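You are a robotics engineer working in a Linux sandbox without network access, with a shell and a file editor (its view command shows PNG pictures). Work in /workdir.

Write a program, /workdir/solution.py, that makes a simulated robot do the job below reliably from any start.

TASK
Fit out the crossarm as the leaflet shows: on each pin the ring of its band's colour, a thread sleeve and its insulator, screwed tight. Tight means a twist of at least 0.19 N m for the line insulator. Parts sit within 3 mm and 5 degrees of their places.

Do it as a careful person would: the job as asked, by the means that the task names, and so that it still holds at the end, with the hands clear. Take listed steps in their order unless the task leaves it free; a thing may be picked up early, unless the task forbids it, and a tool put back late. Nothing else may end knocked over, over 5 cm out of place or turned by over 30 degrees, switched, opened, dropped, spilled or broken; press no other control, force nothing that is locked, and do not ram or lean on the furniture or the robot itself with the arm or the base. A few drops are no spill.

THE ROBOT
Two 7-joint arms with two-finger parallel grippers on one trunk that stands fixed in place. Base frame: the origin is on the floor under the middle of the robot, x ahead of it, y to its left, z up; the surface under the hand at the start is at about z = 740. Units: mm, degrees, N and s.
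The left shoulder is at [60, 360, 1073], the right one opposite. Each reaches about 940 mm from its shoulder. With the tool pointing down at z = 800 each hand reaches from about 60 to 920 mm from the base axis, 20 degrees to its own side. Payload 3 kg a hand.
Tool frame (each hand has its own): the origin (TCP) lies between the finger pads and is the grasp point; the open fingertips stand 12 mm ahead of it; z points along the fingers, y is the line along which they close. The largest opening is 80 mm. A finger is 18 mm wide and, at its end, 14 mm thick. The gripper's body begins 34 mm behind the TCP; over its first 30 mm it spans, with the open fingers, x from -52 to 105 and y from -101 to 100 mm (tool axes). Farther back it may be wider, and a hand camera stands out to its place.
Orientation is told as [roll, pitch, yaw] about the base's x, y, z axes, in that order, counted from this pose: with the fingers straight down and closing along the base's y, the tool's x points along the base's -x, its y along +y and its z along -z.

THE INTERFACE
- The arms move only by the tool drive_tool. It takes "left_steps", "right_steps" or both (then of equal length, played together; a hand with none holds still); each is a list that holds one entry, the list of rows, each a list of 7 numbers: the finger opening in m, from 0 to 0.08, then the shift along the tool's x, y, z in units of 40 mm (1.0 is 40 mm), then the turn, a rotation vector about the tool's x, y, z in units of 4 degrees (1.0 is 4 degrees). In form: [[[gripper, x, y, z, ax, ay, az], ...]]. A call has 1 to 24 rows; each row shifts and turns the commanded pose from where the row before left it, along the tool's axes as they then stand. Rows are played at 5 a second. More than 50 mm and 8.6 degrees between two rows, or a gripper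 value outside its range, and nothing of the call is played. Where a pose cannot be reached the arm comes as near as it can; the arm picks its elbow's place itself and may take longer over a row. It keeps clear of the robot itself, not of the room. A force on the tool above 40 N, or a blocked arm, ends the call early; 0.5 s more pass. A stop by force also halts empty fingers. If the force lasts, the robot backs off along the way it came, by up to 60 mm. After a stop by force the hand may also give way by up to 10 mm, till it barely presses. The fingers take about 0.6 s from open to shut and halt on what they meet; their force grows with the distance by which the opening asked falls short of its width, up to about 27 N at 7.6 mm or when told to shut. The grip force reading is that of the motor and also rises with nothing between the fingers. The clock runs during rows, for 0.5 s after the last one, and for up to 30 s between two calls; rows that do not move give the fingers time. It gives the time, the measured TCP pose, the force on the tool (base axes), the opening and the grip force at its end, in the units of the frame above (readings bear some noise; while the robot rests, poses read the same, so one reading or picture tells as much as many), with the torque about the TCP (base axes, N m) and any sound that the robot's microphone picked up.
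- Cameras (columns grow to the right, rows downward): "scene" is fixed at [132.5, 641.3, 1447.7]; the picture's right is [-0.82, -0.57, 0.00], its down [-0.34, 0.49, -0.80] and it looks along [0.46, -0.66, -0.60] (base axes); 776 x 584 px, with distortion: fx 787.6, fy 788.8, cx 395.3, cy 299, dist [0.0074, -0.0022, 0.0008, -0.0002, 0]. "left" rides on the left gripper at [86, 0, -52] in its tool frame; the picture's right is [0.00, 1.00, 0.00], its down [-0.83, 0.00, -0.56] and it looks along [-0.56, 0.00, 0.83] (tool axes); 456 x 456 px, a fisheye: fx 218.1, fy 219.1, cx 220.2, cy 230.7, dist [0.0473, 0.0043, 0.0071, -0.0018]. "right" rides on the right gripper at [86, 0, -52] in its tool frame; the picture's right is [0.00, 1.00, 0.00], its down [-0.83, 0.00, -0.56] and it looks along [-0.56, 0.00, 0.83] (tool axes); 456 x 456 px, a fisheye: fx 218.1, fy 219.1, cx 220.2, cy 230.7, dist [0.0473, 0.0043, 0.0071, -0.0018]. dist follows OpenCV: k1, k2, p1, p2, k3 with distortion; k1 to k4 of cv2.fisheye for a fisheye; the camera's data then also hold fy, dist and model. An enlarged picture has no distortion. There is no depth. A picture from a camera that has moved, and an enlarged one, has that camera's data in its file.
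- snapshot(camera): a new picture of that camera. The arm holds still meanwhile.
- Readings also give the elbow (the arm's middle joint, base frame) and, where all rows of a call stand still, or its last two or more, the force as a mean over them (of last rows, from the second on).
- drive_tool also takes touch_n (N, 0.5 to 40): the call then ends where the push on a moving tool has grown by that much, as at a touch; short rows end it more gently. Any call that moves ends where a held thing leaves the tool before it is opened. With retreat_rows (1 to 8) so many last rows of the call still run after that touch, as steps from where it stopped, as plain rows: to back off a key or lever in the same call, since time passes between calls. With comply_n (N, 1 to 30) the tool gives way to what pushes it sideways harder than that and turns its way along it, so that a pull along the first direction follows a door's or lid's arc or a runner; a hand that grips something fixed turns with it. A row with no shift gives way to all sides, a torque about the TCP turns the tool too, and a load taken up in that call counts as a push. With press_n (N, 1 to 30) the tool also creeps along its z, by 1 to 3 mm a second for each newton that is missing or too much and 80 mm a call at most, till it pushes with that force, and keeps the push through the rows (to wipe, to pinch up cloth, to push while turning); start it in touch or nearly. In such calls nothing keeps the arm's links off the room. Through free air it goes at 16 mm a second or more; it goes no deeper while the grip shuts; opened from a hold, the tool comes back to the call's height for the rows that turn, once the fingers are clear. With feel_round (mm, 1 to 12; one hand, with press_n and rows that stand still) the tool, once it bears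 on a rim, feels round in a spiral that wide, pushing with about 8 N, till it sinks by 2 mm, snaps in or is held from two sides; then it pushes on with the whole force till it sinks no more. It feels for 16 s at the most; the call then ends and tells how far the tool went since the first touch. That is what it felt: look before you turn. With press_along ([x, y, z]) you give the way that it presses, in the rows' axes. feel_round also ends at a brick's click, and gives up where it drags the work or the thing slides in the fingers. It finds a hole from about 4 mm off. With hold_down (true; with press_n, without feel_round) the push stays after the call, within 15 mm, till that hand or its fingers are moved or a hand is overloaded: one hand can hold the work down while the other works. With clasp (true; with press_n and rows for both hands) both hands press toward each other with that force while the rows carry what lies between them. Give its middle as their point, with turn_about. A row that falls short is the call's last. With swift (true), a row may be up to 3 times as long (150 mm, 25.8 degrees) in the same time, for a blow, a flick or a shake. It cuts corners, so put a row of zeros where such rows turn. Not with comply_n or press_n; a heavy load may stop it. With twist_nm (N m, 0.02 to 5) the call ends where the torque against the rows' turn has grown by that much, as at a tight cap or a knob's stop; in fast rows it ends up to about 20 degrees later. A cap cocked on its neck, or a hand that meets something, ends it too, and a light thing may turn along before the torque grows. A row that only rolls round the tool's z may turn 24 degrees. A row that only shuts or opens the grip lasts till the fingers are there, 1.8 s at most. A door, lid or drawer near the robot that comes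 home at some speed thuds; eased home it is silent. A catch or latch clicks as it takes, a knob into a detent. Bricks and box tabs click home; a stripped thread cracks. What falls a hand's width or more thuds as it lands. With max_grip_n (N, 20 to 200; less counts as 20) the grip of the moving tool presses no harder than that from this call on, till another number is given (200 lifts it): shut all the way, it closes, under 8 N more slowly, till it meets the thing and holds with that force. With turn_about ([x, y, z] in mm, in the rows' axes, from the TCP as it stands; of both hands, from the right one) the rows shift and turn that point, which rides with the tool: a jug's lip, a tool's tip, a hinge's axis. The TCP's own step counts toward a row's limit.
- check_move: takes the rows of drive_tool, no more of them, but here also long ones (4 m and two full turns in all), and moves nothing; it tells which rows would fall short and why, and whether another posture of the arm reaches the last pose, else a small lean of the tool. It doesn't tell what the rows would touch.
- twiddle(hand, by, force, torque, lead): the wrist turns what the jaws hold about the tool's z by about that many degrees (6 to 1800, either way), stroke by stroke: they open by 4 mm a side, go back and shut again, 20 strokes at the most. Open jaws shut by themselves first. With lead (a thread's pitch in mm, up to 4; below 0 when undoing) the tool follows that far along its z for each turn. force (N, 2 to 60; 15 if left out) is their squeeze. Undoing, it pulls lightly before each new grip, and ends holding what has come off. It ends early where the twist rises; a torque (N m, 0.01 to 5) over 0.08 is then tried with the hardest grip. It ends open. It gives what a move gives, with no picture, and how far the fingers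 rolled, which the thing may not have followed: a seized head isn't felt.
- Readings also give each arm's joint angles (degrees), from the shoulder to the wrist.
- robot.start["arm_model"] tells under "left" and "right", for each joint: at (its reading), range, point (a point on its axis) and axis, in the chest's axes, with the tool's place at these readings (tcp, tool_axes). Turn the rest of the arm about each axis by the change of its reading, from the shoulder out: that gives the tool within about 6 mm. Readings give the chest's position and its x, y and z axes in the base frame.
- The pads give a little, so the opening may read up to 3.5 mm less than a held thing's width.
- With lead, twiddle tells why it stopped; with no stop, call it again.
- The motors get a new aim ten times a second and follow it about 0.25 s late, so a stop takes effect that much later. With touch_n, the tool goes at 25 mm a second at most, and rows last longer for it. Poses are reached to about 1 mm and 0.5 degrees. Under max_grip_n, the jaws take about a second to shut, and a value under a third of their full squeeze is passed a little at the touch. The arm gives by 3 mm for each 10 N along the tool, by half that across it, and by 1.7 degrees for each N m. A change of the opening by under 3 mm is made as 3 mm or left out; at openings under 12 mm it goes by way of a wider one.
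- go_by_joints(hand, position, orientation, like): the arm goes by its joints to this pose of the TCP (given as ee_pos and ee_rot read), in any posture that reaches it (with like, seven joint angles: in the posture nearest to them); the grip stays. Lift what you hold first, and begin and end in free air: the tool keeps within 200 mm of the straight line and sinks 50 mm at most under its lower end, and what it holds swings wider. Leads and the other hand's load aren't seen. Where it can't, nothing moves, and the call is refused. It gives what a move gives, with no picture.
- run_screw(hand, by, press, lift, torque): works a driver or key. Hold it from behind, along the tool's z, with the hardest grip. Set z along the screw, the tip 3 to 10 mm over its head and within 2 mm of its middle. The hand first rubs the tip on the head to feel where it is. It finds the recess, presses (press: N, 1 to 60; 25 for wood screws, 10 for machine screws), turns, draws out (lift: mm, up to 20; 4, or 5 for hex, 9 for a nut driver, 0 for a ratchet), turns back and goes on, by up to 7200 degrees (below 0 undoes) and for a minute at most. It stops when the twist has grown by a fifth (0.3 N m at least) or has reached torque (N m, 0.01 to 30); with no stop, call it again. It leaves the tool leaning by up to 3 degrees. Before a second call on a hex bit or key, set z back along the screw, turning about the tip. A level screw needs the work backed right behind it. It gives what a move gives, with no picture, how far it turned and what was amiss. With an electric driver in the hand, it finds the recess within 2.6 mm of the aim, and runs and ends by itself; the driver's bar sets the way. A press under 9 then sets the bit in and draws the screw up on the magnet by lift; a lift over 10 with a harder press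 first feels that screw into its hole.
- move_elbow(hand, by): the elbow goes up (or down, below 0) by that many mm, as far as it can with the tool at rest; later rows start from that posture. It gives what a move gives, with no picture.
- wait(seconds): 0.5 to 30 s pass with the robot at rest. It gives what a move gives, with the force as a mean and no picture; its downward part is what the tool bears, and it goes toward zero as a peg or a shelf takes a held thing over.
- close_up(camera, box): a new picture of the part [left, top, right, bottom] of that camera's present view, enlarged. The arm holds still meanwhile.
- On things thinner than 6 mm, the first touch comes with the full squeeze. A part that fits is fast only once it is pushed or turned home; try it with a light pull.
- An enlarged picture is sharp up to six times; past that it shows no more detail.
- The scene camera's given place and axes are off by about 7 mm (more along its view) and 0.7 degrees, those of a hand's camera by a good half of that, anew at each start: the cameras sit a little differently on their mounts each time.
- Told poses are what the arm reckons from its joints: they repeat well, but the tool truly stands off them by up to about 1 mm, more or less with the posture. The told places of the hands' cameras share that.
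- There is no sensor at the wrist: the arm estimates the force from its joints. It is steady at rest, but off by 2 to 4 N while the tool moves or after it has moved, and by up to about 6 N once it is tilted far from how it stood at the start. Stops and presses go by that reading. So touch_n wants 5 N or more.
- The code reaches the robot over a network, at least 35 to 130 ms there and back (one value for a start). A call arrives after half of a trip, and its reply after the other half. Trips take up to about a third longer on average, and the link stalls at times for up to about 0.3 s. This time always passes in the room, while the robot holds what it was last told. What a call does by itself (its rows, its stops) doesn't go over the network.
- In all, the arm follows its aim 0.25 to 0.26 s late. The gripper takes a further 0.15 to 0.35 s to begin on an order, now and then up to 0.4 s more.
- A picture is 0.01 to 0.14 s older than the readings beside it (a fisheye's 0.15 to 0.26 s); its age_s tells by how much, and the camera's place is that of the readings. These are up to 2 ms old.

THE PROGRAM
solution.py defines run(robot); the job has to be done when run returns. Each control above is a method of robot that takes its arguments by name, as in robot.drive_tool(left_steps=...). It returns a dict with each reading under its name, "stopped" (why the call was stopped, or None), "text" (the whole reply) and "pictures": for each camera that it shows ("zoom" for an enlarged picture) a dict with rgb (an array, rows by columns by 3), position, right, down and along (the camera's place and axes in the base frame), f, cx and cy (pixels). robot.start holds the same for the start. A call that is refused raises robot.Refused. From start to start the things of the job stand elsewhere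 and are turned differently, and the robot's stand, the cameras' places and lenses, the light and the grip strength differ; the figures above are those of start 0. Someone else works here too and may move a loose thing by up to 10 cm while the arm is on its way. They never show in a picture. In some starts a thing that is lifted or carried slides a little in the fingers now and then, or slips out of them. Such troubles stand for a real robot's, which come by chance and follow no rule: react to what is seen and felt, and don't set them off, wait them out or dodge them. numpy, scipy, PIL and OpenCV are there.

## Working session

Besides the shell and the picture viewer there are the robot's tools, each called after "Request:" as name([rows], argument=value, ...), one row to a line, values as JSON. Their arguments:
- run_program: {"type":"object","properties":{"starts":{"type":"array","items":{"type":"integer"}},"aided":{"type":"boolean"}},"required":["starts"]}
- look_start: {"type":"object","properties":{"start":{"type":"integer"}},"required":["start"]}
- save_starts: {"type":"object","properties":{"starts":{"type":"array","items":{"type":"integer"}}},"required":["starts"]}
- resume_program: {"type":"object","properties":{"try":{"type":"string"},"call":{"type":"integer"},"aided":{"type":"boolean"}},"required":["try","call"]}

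Start 0 reads:
time_s: 0.0
left_ee_pos: [652.4, 140.8, 1040.4]
left_ee_rot: [0.0, 0.0, 0.0]
left_contact_force: [0.0, 0.0, 0.0]
left_moment: [0.0, 0.0, 0.0]
left_grip_width: 80.0
left_grasp_force: 0.1
left_joint angles: [15.4, 15.9, 5.5, 102.1, -1.7, 62.1, 21.4]
left_elbow: [218.0, 309.0, 1354.1]
right_ee_pos: [474.5, -401.4, 1060.4]
right_ee_rot: [0.0, 0.0, 0.0]
right_contact_force: [0.0, 0.0, 0.0]
right_moment: [0.0, 0.0, 0.0]
right_grip_width: 80.0
right_grasp_force: 0.0
right_joint angles: [-6.3, -22.1, 0.6, 143.4, 0.3, 58.7, -5.9]
right_elbow: [18.1, -354.0, 1397.0]
chest position: [0.1, 0.0, 1072.8]
chest axes: [[1.0, 0.0, 0.0], [0.0, 1.0, 0.0], [0.0, 0.0, 1.0]]
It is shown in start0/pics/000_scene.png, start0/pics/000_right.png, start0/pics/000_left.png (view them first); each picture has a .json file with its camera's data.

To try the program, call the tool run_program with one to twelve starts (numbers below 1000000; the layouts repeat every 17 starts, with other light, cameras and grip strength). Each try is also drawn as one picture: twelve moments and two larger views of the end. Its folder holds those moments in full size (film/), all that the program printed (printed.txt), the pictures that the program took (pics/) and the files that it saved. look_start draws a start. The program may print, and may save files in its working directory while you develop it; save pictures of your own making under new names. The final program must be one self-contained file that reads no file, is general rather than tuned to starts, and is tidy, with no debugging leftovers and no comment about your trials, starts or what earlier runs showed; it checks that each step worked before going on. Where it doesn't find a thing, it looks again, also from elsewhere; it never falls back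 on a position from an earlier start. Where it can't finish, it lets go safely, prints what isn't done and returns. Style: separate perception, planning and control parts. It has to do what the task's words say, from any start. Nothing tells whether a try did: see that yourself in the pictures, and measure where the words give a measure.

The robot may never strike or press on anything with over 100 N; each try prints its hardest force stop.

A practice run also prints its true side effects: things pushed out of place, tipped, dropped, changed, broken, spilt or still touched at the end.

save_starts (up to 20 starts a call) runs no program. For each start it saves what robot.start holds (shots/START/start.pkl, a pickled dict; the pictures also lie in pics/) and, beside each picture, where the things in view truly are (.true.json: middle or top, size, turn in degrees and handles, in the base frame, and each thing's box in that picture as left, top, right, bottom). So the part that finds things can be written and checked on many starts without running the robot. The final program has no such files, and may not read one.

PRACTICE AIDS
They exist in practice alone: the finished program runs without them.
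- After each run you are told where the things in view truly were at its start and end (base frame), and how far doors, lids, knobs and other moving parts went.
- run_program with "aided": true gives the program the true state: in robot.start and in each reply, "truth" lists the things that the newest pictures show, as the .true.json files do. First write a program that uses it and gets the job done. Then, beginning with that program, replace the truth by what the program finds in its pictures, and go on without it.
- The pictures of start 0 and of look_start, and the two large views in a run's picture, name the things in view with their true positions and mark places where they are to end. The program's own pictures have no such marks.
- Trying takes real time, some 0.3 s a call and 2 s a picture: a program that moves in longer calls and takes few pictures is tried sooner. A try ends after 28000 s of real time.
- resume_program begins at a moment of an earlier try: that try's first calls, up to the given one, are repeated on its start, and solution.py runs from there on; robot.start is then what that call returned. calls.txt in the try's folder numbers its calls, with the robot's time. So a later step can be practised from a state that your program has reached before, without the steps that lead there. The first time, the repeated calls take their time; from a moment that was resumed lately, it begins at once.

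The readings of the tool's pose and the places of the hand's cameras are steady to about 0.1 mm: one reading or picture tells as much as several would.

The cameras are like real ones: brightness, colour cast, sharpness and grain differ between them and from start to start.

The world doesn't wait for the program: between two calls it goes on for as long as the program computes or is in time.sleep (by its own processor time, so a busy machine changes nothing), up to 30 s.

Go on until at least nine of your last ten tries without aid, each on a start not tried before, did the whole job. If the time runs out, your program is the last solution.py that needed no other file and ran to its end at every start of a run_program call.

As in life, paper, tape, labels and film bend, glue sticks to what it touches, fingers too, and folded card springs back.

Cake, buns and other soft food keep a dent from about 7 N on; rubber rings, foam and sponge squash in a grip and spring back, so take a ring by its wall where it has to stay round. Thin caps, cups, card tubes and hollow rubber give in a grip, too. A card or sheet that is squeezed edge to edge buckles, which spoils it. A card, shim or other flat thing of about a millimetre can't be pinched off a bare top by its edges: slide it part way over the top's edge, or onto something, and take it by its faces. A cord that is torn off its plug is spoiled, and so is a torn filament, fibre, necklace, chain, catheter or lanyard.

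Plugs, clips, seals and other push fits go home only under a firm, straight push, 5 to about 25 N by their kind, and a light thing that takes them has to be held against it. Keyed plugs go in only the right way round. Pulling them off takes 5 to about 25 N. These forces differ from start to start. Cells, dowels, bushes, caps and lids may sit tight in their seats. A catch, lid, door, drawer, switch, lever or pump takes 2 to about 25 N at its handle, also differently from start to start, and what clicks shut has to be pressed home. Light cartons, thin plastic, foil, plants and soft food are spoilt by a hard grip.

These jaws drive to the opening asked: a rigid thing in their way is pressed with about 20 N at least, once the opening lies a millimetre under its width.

```bash
cd /workdir; ls -laR . | head -50; cat start0/pics/*.json; nproc; free -g; python3 -V
```

```text
.:
total 16
drwxr-xr-x  4 agent agent 4096 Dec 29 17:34 .
drwxr-xr-x 22 root  root  4096 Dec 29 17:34 ..
drwxr-xr-x  2 agent agent 4096 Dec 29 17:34 pics
drwxr-xr-x  3 agent agent 4096 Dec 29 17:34 start0

./pics:
total 8
drwxr-xr-x 2 agent agent 4096 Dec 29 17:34 .
drwxr-xr-x 4 agent agent 4096 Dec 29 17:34 ..

./start0:
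total 12
drwxr-xr-x 3 agent agent 4096 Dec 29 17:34 .
drwxr-xr-x 4 agent agent 4096 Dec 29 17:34 ..
drwxr-xr-x 2 agent agent 4096 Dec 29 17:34 pics

./start0/pics:
total 1100
drwxr-xr-x 2 agent agent   4096 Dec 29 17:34 .
drwxr-xr-x 3 agent agent   4096 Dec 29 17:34 ..
-rw-r--r-- 1 agent agent    270 Jan  1  1970 000_left.json
-rw-r--r-- 1 agent agent 259648 Jan  1  1970 000_left.png
-rw-r--r-- 1 agent agent    268 Jan  1  1970 000_right.json
-rw-r--r-- 1 agent agent 302770 Jan  1  1970 000_right.png
-rw-r--r-- 1 agent agent    275 Jan  1  1970 000_scene.json
-rw-r--r-- 1 agent agent 540152 Jan  1  1970 000_scene.png
{"position": [566.2, 140.3, 1091.8], "right": [-0.0008, 1.0, 0.0014], "down": [0.8269, -0.0001, 0.5624], "along": [0.5624, 0.0016, -0.8269], "f": 218.1, "cx": 220.2, "cy": 230.7, "fy": 219.1, "dist": [0.0473, 0.0043, 0.0071, -0.0018], "model": "fisheye", "age_s": 0.233}{"position": [388.2, -401.1, 1112.0], "right": [-0.0008, 1.0, 0.0011], "down": [0.8271, 0.0001, 0.562], "along": [0.562, 0.0014, -0.8271], "f": 218.1, "cx": 220.2, "cy": 230.7, "fy": 219.1, "dist": [0.0473, 0.0043, 0.0071, -0.0018], "model": "fisheye", "age_s": 0.221}{"position": [132.5, 641.3, 1447.7], "right": [-0.8237, -0.5671, 0.0], "down": [-0.338, 0.4909, -0.8029], "along": [0.4553, -0.6613, -0.5961], "f": 787.6, "cx": 395.3, "cy": 299.0, "fy": 788.8, "dist": [0.0074, -0.0022, 0.0008, -0.0002, 0], "model": "radial", "age_s": 0.081}2
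               total        used        free      shared  buff/cache   available
Mem:               3           0           3           0           0           3
Swap:              0           0           0
Python 3.13.15
```

View /workdir/start0/pics/000_scene.png

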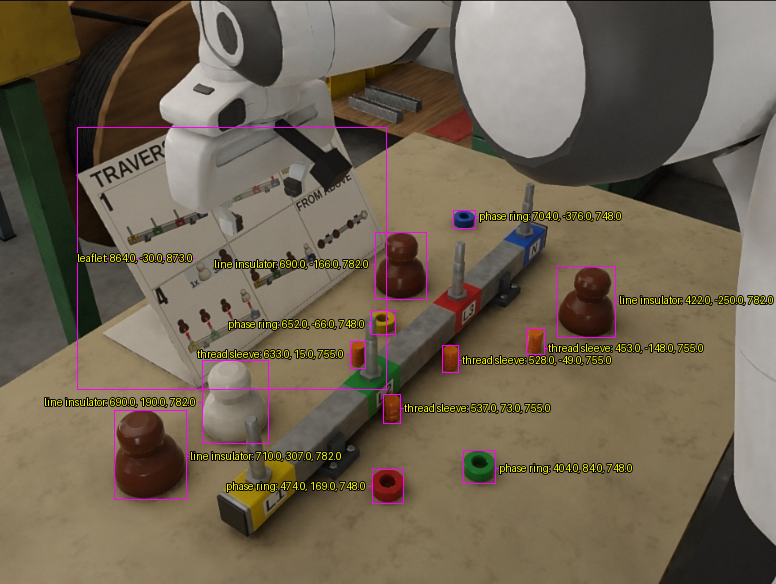

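View /workdir/start0/pics/000_left.png

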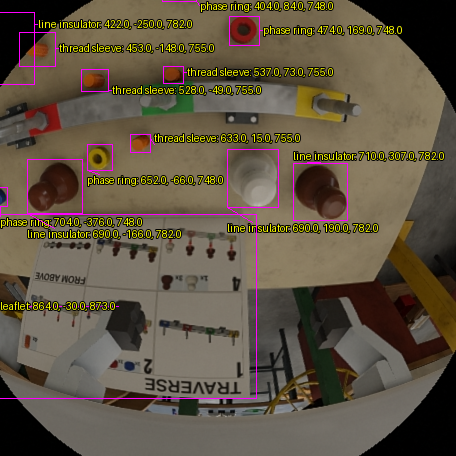

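View /workdir/start0/pics/000_right.png

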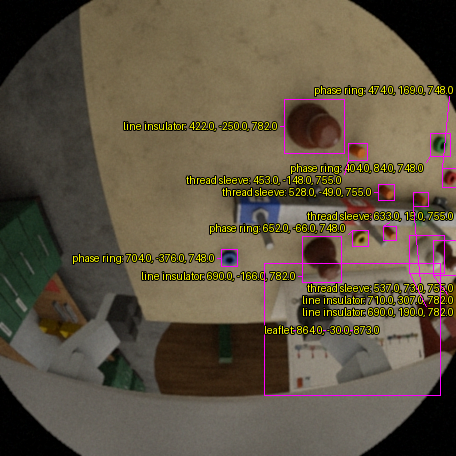

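Request:
save_starts(starts=[0,1,2,3,4,5,6,7,8,9,10,11,12,13,14,15,16])

```text
shots/0: start.pkl, pics/000_scene.true.json, pics/000_right.true.json, pics/000_left.true.json
shots/1: start.pkl, pics/000_scene.true.json, pics/000_right.true.json, pics/000_left.true.json
shots/2: start.pkl, pics/000_scene.true.json, pics/000_right.true.json, pics/000_left.true.json
shots/3: start.pkl, pics/000_scene.true.json, pics/000_right.true.json, pics/000_left.true.json
shots/4: start.pkl, pics/000_scene.true.json, pics/000_right.true.json, pics/000_left.true.json
shots/5: start.pkl, pics/000_scene.true.json, pics/000_right.true.json, pics/000_left.true.json
shots/6: start.pkl, pics/000_scene.true.json, pics/000_right.true.json, pics/000_left.true.json
shots/7: start.pkl, pics/000_scene.true.json, pics/000_right.true.json, pics/000_left.true.json
shots/8: start.pkl, pics/000_scene.true.json, pics/000_right.true.json, pics/000_left.true.json
shots/9: start.pkl, pics/000_scene.true.json, pics/000_right.true.json, pics/000_left.true.json
shots/10: start.pkl, pics/000_scene.true.json, pics/000_right.true.json, pics/000_left.true.json
shots/11: start.pkl, pics/000_scene.true.json, pics/000_right.true.json, pics/000_left.true.json
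shots/12: start.pkl, pics/000_scene.true.json, pics/000_right.true.json, pics/000_left.true.json
shots/13: start.pkl, pics/000_scene.true.json, pics/000_right.true.json, pics/000_left.true.json
shots/14: start.pkl, pics/000_scene.true.json, pics/000_right.true.json, pics/000_left.true.json
shots/15: start.pkl, pics/000_scene.true.json, pics/000_right.true.json, pics/000_left.true.json
shots/16: start.pkl, pics/000_scene.true.json, pics/000_right.true.json, pics/000_left.true.json
```

```bash
cd /workdir; ls -R shots | head -40; cat shots/0/pics/*scene*.true.json; python3 -c "
import pickle
d=pickle.load(open('shots/0/start.pkl','rb'))
for k,v in d.items():
    if k=='pictures':
        for c,p in v.items(): print(c,{a:(b.shape if hasattr(b,'shape') and a=='rgb' else b) for a,b in p.items()})
    else: print(k,':',v)
"; pip list 2>/dev/null
```

```text
shots:
0
1
10
11
12
13
14
15
16
2
3
4
5
6
7
8
9

shots/0:
pics
start.pkl

shots/0/pics:
000_left.json
000_left.png
000_left.true.json
000_right.json
000_right.png
000_right.true.json
000_scene.json
000_scene.png
000_scene.true.json

shots/1:
pics
start.pkl

shots/1/pics:
000_left.json
{"time_s": 0.0, "things": [{"name": "phase ring", "centre": [652.0, -66.0, 748.0], "size": [36.0, 36.0, 16.0], "yaw": -134.0, "tilt": 0, "foot_top_z": [740.0, 756.0], "box": [371, 310, 395, 334]}, {"name": "thread sleeve", "centre": [633.0, 15.0, 755.0], "size": [21.0, 21.0, 31.0], "yaw": 92.0, "tilt": 0, "foot_top_z": [740.0, 771.0], "box": [350, 341, 365, 368]}, {"name": "phase ring", "centre": [404.0, 84.0, 748.0], "size": [36.0, 36.0, 16.0], "yaw": 161.0, "tilt": 0, "foot_top_z": [740.0, 756.0], "box": [463, 450, 495, 483]}, {"name": "thread sleeve", "centre": [528.0, -49.0, 755.0], "size": [21.0, 21.0, 31.0], "yaw": 104.0, "tilt": 0, "foot_top_z":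 [740.0, 771.0], "box": [442, 345, 458, 372]}, {"name": "phase ring", "centre": [474.0, 169.0, 748.0], "size": [36.0, 36.0, 16.0], "yaw": 162.0, "tilt": 0, "foot_top_z": [740.0, 756.0], "box": [372, 469, 403, 503]}, {"name": "thread sleeve", "centre": [453.0, -148.0, 755.0], "size": [21.0, 21.0, 31.0], "yaw": -146.0, "tilt": 0, "foot_top_z": [740.0, 771.0], "box": [526, 328, 544, 354]}, {"name": "phase ring", "centre": [704.0, -376.0, 748.0], "size": [36.0, 36.0, 16.0], "yaw": 51.0, "tilt": 0, "foot_top_z": [740.0, 756.0], "box": [453, 210, 475, 228]}, {"name": "thread sleeve", "centre": [537.0, 73.0, 755.0], "size": [21.0, 21.0, 31.0], "yaw": -6.0, "tilt": 0, "foot_top_z": [740.0, 771.0], "box": [383, 394, 400, 423]}, {"name": "line insulator", "centre": [710.0, 307.0, 782.0], "size": [80.0, 80.0, 85.0], "yaw": -7.0, "tilt": 0, "foot_top_z": [740.0, 825.0], "box": [114, 410, 186, 499]}, {"name": "line insulator", "centre": [690.0, -166.0, 782.0], "size": [80.0, 80.0, 85.0], "yaw": -138.0, "tilt": 0, "foot_top_z": [740.0, 825.0], "box": [375, 232, 426, 299]}, {"name": "line insulator", "centre": [422.0, -250.0, 782.0], "size": [80.0, 80.0, 85.0], "yaw": 165.0, "tilt": 0, "foot_top_z": [740.0, 825.0], "box": [557, 266, 615, 337]}, {"name": "line insulator", "centre": [690.0, 190.0, 782.0], "size": [80.0, 80.0, 85.0], "yaw": -119.0, "tilt": 0, "foot_top_z": [740.0, 825.0], "box": [202, 360, 268, 443]}, {"name": "leaflet", "centre": [864.0, -30.0, 873.0], "size": [420.0, 193.0, 265.0], "yaw": -90.0, "tilt": 0, "foot_top_z": [740.0, 1005.0], "box": [77, 127, 386, 389]}]}stopped : None
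text : time_s: 0.0
left_ee_pos: [652.4, 140.8, 1040.4]
left_ee_rot: [0.0, 0.0, 0.0]
left_contact_force: [0.0, 0.0, 0.0]
left_moment: [0.0, 0.0, 0.0]
left_grip_width: 80.0
left_grasp_force: 0.1
left_joint angles: [15.4, 15.9, 5.5, 102.1, -1.7, 62.1, 21.4]
left_elbow: [218.0, 309.0, 1354.1]
right_ee_pos: [474.5, -401.4, 1060.4]
right_ee_rot: [0.0, 0.0, 0.0]
right_contact_force: [0.0, 0.0, 0.0]
right_moment: [0.0, 0.0, 0.0]
right_grip_width: 80.0
right_grasp_force: 0.0
right_joint angles: [-6.3, -22.1, 0.6, 143.4, 0.3, 58.7, -5.9]
right_elbow: [18.1, -354.0, 1397.0]
chest position: [0.1, 0.0, 1072.8]
chest axes: [[1.0, 0.0, 0.0], [0.0, 1.0, 0.0], [0.0, 0.0, 1.0]]
time_s : 0.0
left_ee_pos : [652.4, 140.8, 1040.4]
left_ee_rot : [0.0, 0.0, 0.0]
left_contact_force : [0.0, 0.0, 0.0]
left_moment : [0.0, 0.0, 0.0]
left_grip_width : 80.0
left_grasp_force : 0.1
left_joint angles : [15.4, 15.9, 5.5, 102.1, -1.7, 62.1, 21.4]
left_elbow : [218.0, 309.0, 1354.1]
right_ee_pos : [474.5, -401.4, 1060.4]
right_ee_rot : [0.0, 0.0, 0.0]
right_contact_force : [0.0, 0.0, 0.0]
right_moment : [0.0, 0.0, 0.0]
right_grip_width : 80.0
right_grasp_force : 0.0
right_joint angles : [-6.3, -22.1, 0.6, 143.4, 0.3, 58.7, -5.9]
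right_elbow : [18.1, -354.0, 1397.0]
chest position : [0.1, 0.0, 1072.8]
chest axes : [[1.0, 0.0, 0.0], [0.0, 1.0, 0.0], [0.0, 0.0, 1.0]]
scene {'position': array([ 132.5,  641.3, 1447.7]), 'right': array([-0.8237, -0.5671,  0.    ]), 'down': array([-0.338 ,  0.4909, -0.8029]), 'along': array([ 0.4553, -0.6613, -0.5961]), 'f': 787.6, 'cx': 395.3, 'cy': 299.0, 'fy': 788.8, 'dist': array([ 0.0074, -0.0022,  0.0008, -0.0002,  0.    ]), 'model': 'radial', 'age_s': 0.081, 'rgb': (584, 776, 3)}
right {'position': array([ 388.2, -401.1, 1112. ]), 'right': array([-8.0e-04,  1.0e+00,  1.1e-03]), 'down': array([8.271e-01, 1.000e-04, 5.620e-01]), 'along': array([ 0.562 ,  0.0014, -0.8271]), 'f': 218.1, 'cx': 220.2, 'cy': 230.7, 'fy': 219.1, 'dist': array([ 0.0473,  0.0043,  0.0071, -0.0018]), 'model': 'fisheye', 'age_s': 0.221, 'rgb': (456, 456, 3)}
left {'position': array([ 566.2,  140.3, 1091.8]), 'right': array([-8.0e-04,  1.0e+00,  1.4e-03]), 'down': array([ 8.269e-01, -1.000e-04,  5.624e-01]), 'along': array([ 0.5624,  0.0016, -0.8269]), 'f': 218.1, 'cx': 220.2, 'cy': 230.7, 'fy': 219.1, 'dist': array([ 0.0473,  0.0043,  0.0071, -0.0018]), 'model': 'fisheye', 'age_s': 0.233, 'rgb': (456, 456, 3)}
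arm_model : {'left': {'at': [15.35, 15.95, 5.47, 102.07, -1.7, 62.06, 21.39], 'range': [[-164.0, 164.0], [-99.0, 99.0], [-164.0, 164.0], [6.0, 174.0], [-164.0, 164.0], [-33.0, 179.0], [-209.0, 119.0]], 'point': [[60.0, 360.0, 0.0], [60.0, 360.0, 0.0], [143.7, 337.0, 303.8], [217.8, 308.5, 281.3], [570.5, 172.9, 174.2], [570.5, 172.9, 174.2], [652.4, 140.8, 67.2]], 'axis': [[0.0, 0.0, -1.0], [0.2647, 0.9643, 0.0], [-0.265, 0.0728, -0.9615], [0.3519, 0.9357, -0.0262], [-0.8225, 0.3225, 0.4685], [0.365, 0.931, 0.0001], [0.0, -0.0001, 1.0]], 'slides': [False, False, False, False, False, False, False], 'tcp': [652.4, 140.8, -32.8], 'tool_axes': [[-1.0, 0.0004, 0.0], [0.0004, 1.0, 0.0001], [0.0, 0.0001, -1.0]]}, 'right': {'at': [-6.33, -22.05, 0.6, 143.42, 0.26, 58.66, -5.91], 'range': [[-164.0, 164.0], [-99.0, 99.0], [-164.0, 164.0], [6.0, 174.0], [-164.0, 164.0], [-33.0, 179.0], [-209.0, 119.0]], 'point': [[60.0, -360.0, 0.0], [60.0, -360.0, 0.0], [-57.9, -346.9, 292.9], [18.2, -354.5, 323.9], [387.1, -392.3, 194.4], [387.1, -392.3, 194.4], [474.5, -401.4, 87.4]], 'axis': [[0.0, 0.0, 1.0], [0.1102, 0.9939, 0.0], [-0.3731, 0.0414, 0.9269], [0.1006, 0.9949, -0.0039], [0.8493, -0.0879, -0.5206], [0.103, 0.9947, 0.0], [-0.0005, 0.0001, -1.0]], 'slides': [False, False, False, False, False, False, False], 'tcp': [474.5, -401.4, -12.6], 'tool_axes': [[-1.0, 0.0, 0.0005], [0.0, 1.0, 0.0001], [-0.0005, 0.0001, -1.0]]}}
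```

```bash
cd /workdir; python3 -c "
import cv2,numpy as np
for g,ids in enumerate([range(0,6),range(6,12),range(12,17)]):
    ims=[cv2.imread(f'shots/{i}/pics/000_scene.png') for i in ids]
    while len(ims)<6: ims.append(np.zeros_like(ims[0]))
    ims=[cv2.resize(i,(776,584)) for i in ims]
    cv2.imwrite(f'/tmp/m{g}.png',np.vstack([np.hstack(ims[:2]),np.hstack(ims[2:4]),np.hstack(ims[4:])]))
import json,pickle
for i in range(17):
    d=pickle.load(open(f'shots/{i}/start.pkl','rb'))
    print(i,d['left_ee_pos'],d['left_ee_rot'],d['right_ee_pos'],d['right_ee_rot'],d['chest position'],d['pictures']['scene']['position'],d['pictures']['scene']['f'],d['pictures']['left']['f'])
    th={}
    for c in ['scene','left','right']:
        for t in json.load(open(f'shots/{i}/pics/000_{c}.true.json'))['things']:
            th[(t['name'],tuple(t['centre']))]=t
    for n in sorted(set(k[0] for k in th)):
        print('   ',n,[tuple(int(x) for x in k[1]) for k in th if k[0]==n],set(tuple(t['size']) for k,t in th.items() if k[0]==n), [t['yaw'] for k,t in th.items() if k[0]==n and n=='leaflet'])
"; python3 -c "import torch" ; python3 -c "import sklearn"; python3 -c "import cv2,scipy,numpy;print(cv2.__version__,scipy.__version__,numpy.__version__)"; which gcc g++
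```

```text
0 [652.4, 140.8, 1040.4] [0.0, 0.0, 0.0] [474.5, -401.4, 1060.4] [0.0, 0.0, 0.0] [0.1, 0.0, 1072.8] [ 132.5  641.3 1447.7] 787.6 218.1
    leaflet [(864, -30, 873)] {(420.0, 193.0, 265.0)} [-90.0]
    line insulator [(710, 307, 782), (690, -166, 782), (422, -250, 782), (690, 190, 782)] {(80.0, 80.0, 85.0)} []
    phase ring [(652, -66, 748), (404, 84, 748), (474, 169, 748), (704, -376, 748)] {(36.0, 36.0, 16.0)} []
    thread sleeve [(633, 15, 755), (528, -49, 755), (453, -148, 755), (537, 73, 755)] {(21.0, 21.0, 31.0)} []
1 [528.3, 331.4, 1111.2] [-0.1, -0.1, 0.0] [504.4, -134.0, 1045.5] [0.0, 0.0, 0.0] [0.1, -0.1, 1072.9] [ 304.8   97.3 1898.1] 617.1 218.1
    line insulator [(836, 462, 782), (369, -96, 782), (764, -238, 782), (358, 339, 782)] {(80.0, 80.0, 85.0)} []
    phase ring [(414, 56, 748), (616, 105, 748), (481, 123, 748), (625, 173, 748)] {(36.0, 36.0, 16.0)} []
    thread sleeve [(679, 300, 755), (499, 249, 755), (508, 59, 755), (688, 9, 755)] {(21.0, 21.0, 31.0)} []
2 [648.3, 239.3, 1094.3] [0.0, 0.0, 0.0] [544.6, -398.1, 1075.1] [0.0, 0.0, 0.0] [0.1, -0.0, 1072.9] [ 329.8  -85.1 1820.4] 773.2 218.1
    leaflet [(914, 20, 873)] {(420.0, 193.0, 265.0)} [-90.0]
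    line insulator [(764, 382, 782), (717, -200, 782), (578, -383, 782), (728, 224, 782)] {(80.0, 80.0, 85.0)} []
    phase ring [(661, -56, 748), (531, 255, 748), (558, 4, 748), (713, -348, 748)] {(36.0, 36.0, 16.0)} []
    thread sleeve [(524, 67, 755), (766, 120, 755), (679, 123, 755), (708, 67, 755)] {(21.0, 21.0, 31.0)} []
3 [581.9, 197.1, 1143.8] [0.0, 0.0, 0.0] [515.2, -180.9, 1051.0] [0.0, -0.1, 0.0] [0.0, -0.0, 1073.1] [ 118.3  -36.2 1876.5] 677.5 218.1
    leaflet [(852, 17, 873)] {(420.0, 193.0, 265.0)} [-88.0]
    line insulator [(662, 443, 782), (687, -107, 782), (687, -317, 782), (695, 294, 782)] {(80.0, 80.0, 85.0)} []
    phase ring [(349, -50, 748), (525, 51, 748), (467, 117, 748), (472, -34, 748)] {(36.0, 36.0, 16.0)} []
    thread sleeve [(653, -2, 755), (639, 80, 755), (417, -34, 755), (483, -141, 755)] {(21.0, 21.0, 31.0)} []
4 [445.9, 270.5, 1068.8] [-0.1, 0.1, -0.1] [408.5, -43.8, 1107.6] [0.0, -0.1, 0.0] [-0.1, -0.4, 1072.9] [ 331.6  117.4 1817.5] 784.6 218.1
    line insulator [(796, 502, 782), (715, -44, 782), (433, -34, 782), (567, 489, 782)] {(80.0, 80.0, 85.0)} []
    phase ring [(550, 173, 748), (460, 299, 748), (532, 68, 748), (771, 138, 748)] {(36.0, 36.0, 16.0)} []
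    thread sleeve [(485, 146, 755), (517, 265, 755), (767, 288, 755), (701, 82, 755)] {(21.0, 21.0, 31.0)} []
5 [406.2, 58.0, 1083.6] [0.0, 0.0, 0.0] [403.0, -321.3, 1117.7] [0.0, 0.0, 0.0] [-0.1, 0.0, 1072.9] [ 396.6 -151.  1921.6] 661.9 218.1
    line insulator [(829, 255, 782), (783, -304, 782), (646, -568, 782), (733, -146, 782)] {(80.0, 80.0, 85.0)} []
    phase ring [(451, -108, 748), (815, 24, 748), (549, -79, 748), (504, -287, 748)] {(36.0, 36.0, 16.0)} []
    thread sleeve [(751, 102, 755), (621, 190, 755), (540, -460, 755), (610, -88, 755)] {(21.0, 21.0, 31.0)} []
6 [503.7, 352.1, 1079.5] [0.0, 0.0, -0.1] [520.8, -194.2, 1121.7] [0.0, 0.0, 0.1] [0.1, -0.1, 1072.7] [ 344.8  186.9 1857.4] 603.9 218.1
    line insulator [(727, 328, 782), (737, -173, 782), (751, -337, 782), (736, 208, 782)] {(80.0, 80.0, 85.0)} []
    phase ring [(461, 228, 748), (735, 115, 748), (715, -31, 748), (577, 95, 748)] {(36.0, 36.0, 16.0)} []
    thread sleeve [(527, -18, 755), (497, 155, 755), (671, 108, 755), (465, -260, 755)] {(21.0, 21.0, 31.0)} []
7 [612.1, 244.7, 1132.2] [0.0, 0.0, 0.0] [490.7, -291.2, 1137.1] [0.0, 0.0, 0.0] [0.1, -0.0, 1072.9] [3.4070e+02 1.0000e-01 1.9231e+03] 642.4 218.1
    line insulator [(685, 363, 782), (486, -250, 782), (752, -392, 782), (755, 203, 782)] {(80.0, 80.0, 85.0)} []
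    phase ring [(476, 7, 748), (709, 95, 748), (552, 118, 748), (544, -34, 748)] {(36.0, 36.0, 16.0)} []
    thread sleeve [(668, 218, 755), (437, 195, 755), (749, -82, 755), (600, -407, 755)] {(21.0, 21.0, 31.0)} []
8 [531.6, 326.0, 1112.0] [0.0, 0.0, 0.0] [566.3, -114.1, 1121.0] [0.0, 0.0, 0.0] [0.0, -0.1, 1073.0] [ 158.5  -22.5 1797.3] 595.6 218.1
    line insulator [(782, 498, 782), (715, 35, 782), (420, -169, 782), (714, 246, 782)] {(80.0, 80.0, 85.0)} []
    phase ring [(688, 150, 748), (474, 161, 748), (564, 411, 748), (406, 55, 748)] {(36.0, 36.0, 16.0)} []
    thread sleeve [(581, 9, 755), (391, -31, 755), (552, -109, 755), (560, 205, 755)] {(21.0, 21.0, 31.0)} []
9 [638.1, 166.1, 1128.0] [-0.1, 0.0, 0.1] [511.4, -390.4, 1149.8] [0.0, 0.0, 0.1] [0.0, 0.0, 1072.9] [ 273.6    6.9 1802.6] 694.8 218.1
    line insulator [(834, 281, 782), (787, -163, 782), (737, -355, 782), (747, 53, 782)] {(80.0, 80.0, 85.0)} []
    phase ring [(491, -72, 748), (805, -46, 748), (632, 77, 748), (612, -325, 748)] {(36.0, 36.0, 16.0)} []
    thread sleeve [(752, -258, 755), (610, -86, 755), (566, -93, 755), (711, -105, 755)] {(21.0, 21.0, 31.0)} []
10 [613.9, 115.7, 1129.6] [0.0, 0.0, 0.0] [454.2, -251.8, 1116.6] [-0.1, -0.1, 0.1] [0.1, 0.1, 1073.0] [  27.8 -102.  2185.6] 787.6 218.1
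    leaflet [(866, -35, 873)] {(420.0, 193.0, 265.0)} [-90.0]
    line insulator [(442, 142, 782), (690, -242, 782), (804, -375, 782), (704, 343, 782)] {(80.0, 80.0, 85.0)} []
    phase ring [(501, -294, 748), (653, 107, 748), (680, -134, 748), (450, 8, 748)] {(36.0, 36.0, 16.0)} []
    thread sleeve [(696, -4, 755), (522, 233, 755), (532, 101, 755), (680, -330, 755)] {(21.0, 21.0, 31.0)} []
11 [591.4, 107.8, 1115.9] [-0.1, 0.0, 0.1] [433.9, -362.5, 1126.8] [0.1, 0.0, 0.0] [0.1, 0.0, 1072.8] [ 339.    36.2 1939.9] 665.9 218.1
    line insulator [(757, 332, 782), (719, -287, 782), (767, -444, 782), (695, 226, 782)] {(80.0, 80.0, 85.0)} []
    phase ring [(658, 18, 748), (523, 67, 748), (416, -28, 748), (520, -110, 748)] {(36.0, 36.0, 16.0)} []
    thread sleeve [(556, -187, 755), (427, -160, 755), (579, -387, 755), (654, -145, 755)] {(21.0, 21.0, 31.0)} []
12 [640.7, 213.8, 1138.7] [0.0, -0.1, 0.0] [479.5, -220.7, 1124.1] [0.0, 0.0, 0.0] [0.0, -0.2, 1073.0] [ 352.3 -138.5 1831.4] 749.6 218.1
    leaflet [(910, 109, 873)] {(420.0, 193.0, 265.0)} [-90.0]
    line insulator [(728, 332, 782), (727, -179, 782), (490, -55, 782), (525, 423, 782)] {(80.0, 80.0, 85.0)} []
    phase ring [(715, 82, 748), (695, 149, 748), (666, 479, 748), (832, -244, 748)] {(36.0, 36.0, 16.0)} []
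    thread sleeve [(457, 45, 755), (585, 121, 755), (754, 14, 755), (575, 218, 755)] {(21.0, 21.0, 31.0)} []
13 [553.0, 160.9, 1100.6] [0.0, 0.0, 0.0] [484.0, -256.6, 1114.4] [0.0, 0.0, 0.0] [-0.0, -0.1, 1073.2] [ 144.6  -65.4 2261.3] 787.6 218.1
    leaflet [(896, 112, 873)] {(420.0, 193.0, 265.0)} [-88.0]
    line insulator [(776, 492, 782), (379, -117, 782), (817, -247, 782), (727, 241, 782)] {(80.0, 80.0, 85.0)} []
    phase ring [(729, -64, 748), (536, 403, 748), (579, 180, 748), (743, 22, 748)] {(36.0, 36.0, 16.0)} []
    thread sleeve [(497, 65, 755), (788, -131, 755), (560, 50, 755), (541, 120, 755)] {(21.0, 21.0, 31.0)} []
14 [503.4, 252.8, 1105.8] [0.0, 0.0, 0.0] [606.6, -238.0, 1125.5] [0.0, 0.0, 0.0] [0.0, 0.0, 1073.1] [ 249.5 -138.8 1877.1] 686.8 218.1
    line insulator [(725, 434, 782), (680, -112, 782), (840, -231, 782), (441, 351, 782)] {(80.0, 80.0, 85.0)} []
    phase ring [(491, -17, 748), (651, 167, 748), (524, 166, 748), (450, -131, 748)] {(36.0, 36.0, 16.0)} []
    thread sleeve [(617, 16, 755), (405, 143, 755), (533, 92, 755), (684, 37, 755)] {(21.0, 21.0, 31.0)} []
15 [577.0, 275.9, 1119.7] [0.0, 0.0, 0.0] [555.7, -274.4, 1077.2] [0.0, -0.1, 0.2] [-0.1, 0.0, 1073.1] [ 196.5  -43.5 1786.2] 787.6 218.1
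    line insulator [(691, 339, 782), (749, -87, 782), (740, -294, 782), (720, 112, 782)] {(80.0, 80.0, 85.0)} []
    phase ring [(536, 34, 748), (448, 225, 748), (541, -79, 748), (684, 29, 748)] {(36.0, 36.0, 16.0)} []
    thread sleeve [(464, 65, 755), (545, 122, 755), (489, -252, 755), (514, -137, 755)] {(21.0, 21.0, 31.0)} []
16 [510.2, 184.4, 1121.3] [0.0, 0.1, 0.0] [475.3, -352.8, 1118.1] [0.0, 0.0, 0.2] [0.0, -0.1, 1073.0] [ 319.8  -56.7 1831.5] 757.4 218.1
    line insulator [(678, 361, 782), (686, -241, 782), (339, -196, 782), (773, 250, 782)] {(80.0, 80.0, 85.0)} []
    phase ring [(484, -84, 748), (510, 87, 748), (414, 112, 748), (611, -85, 748)] {(36.0, 36.0, 16.0)} []
    thread sleeve [(710, -44, 755), (682, 12, 755), (455, -198, 755), (665, -376, 755)] {(21.0, 21.0, 31.0)} []
4.12.0 1.16.1 2.3.5Traceback (most recent call last):
  File "<string>", line 1, in <module>
    import torch
ModuleNotFoundError: No module named 'torch'
Traceback (most recent call last):
  File "<string>", line 1, in <module>
    import sklearn
ModuleNotFoundError: No module named 'sklearn'
which: no gcc in (/usr/local/sbin:/usr/local/bin:/usr/sbin:/usr/bin:/sbin:/bin)
which: no g++ in (/usr/local/sbin:/usr/local/bin:/usr/sbin:/usr/bin:/sbin:/bin)
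```

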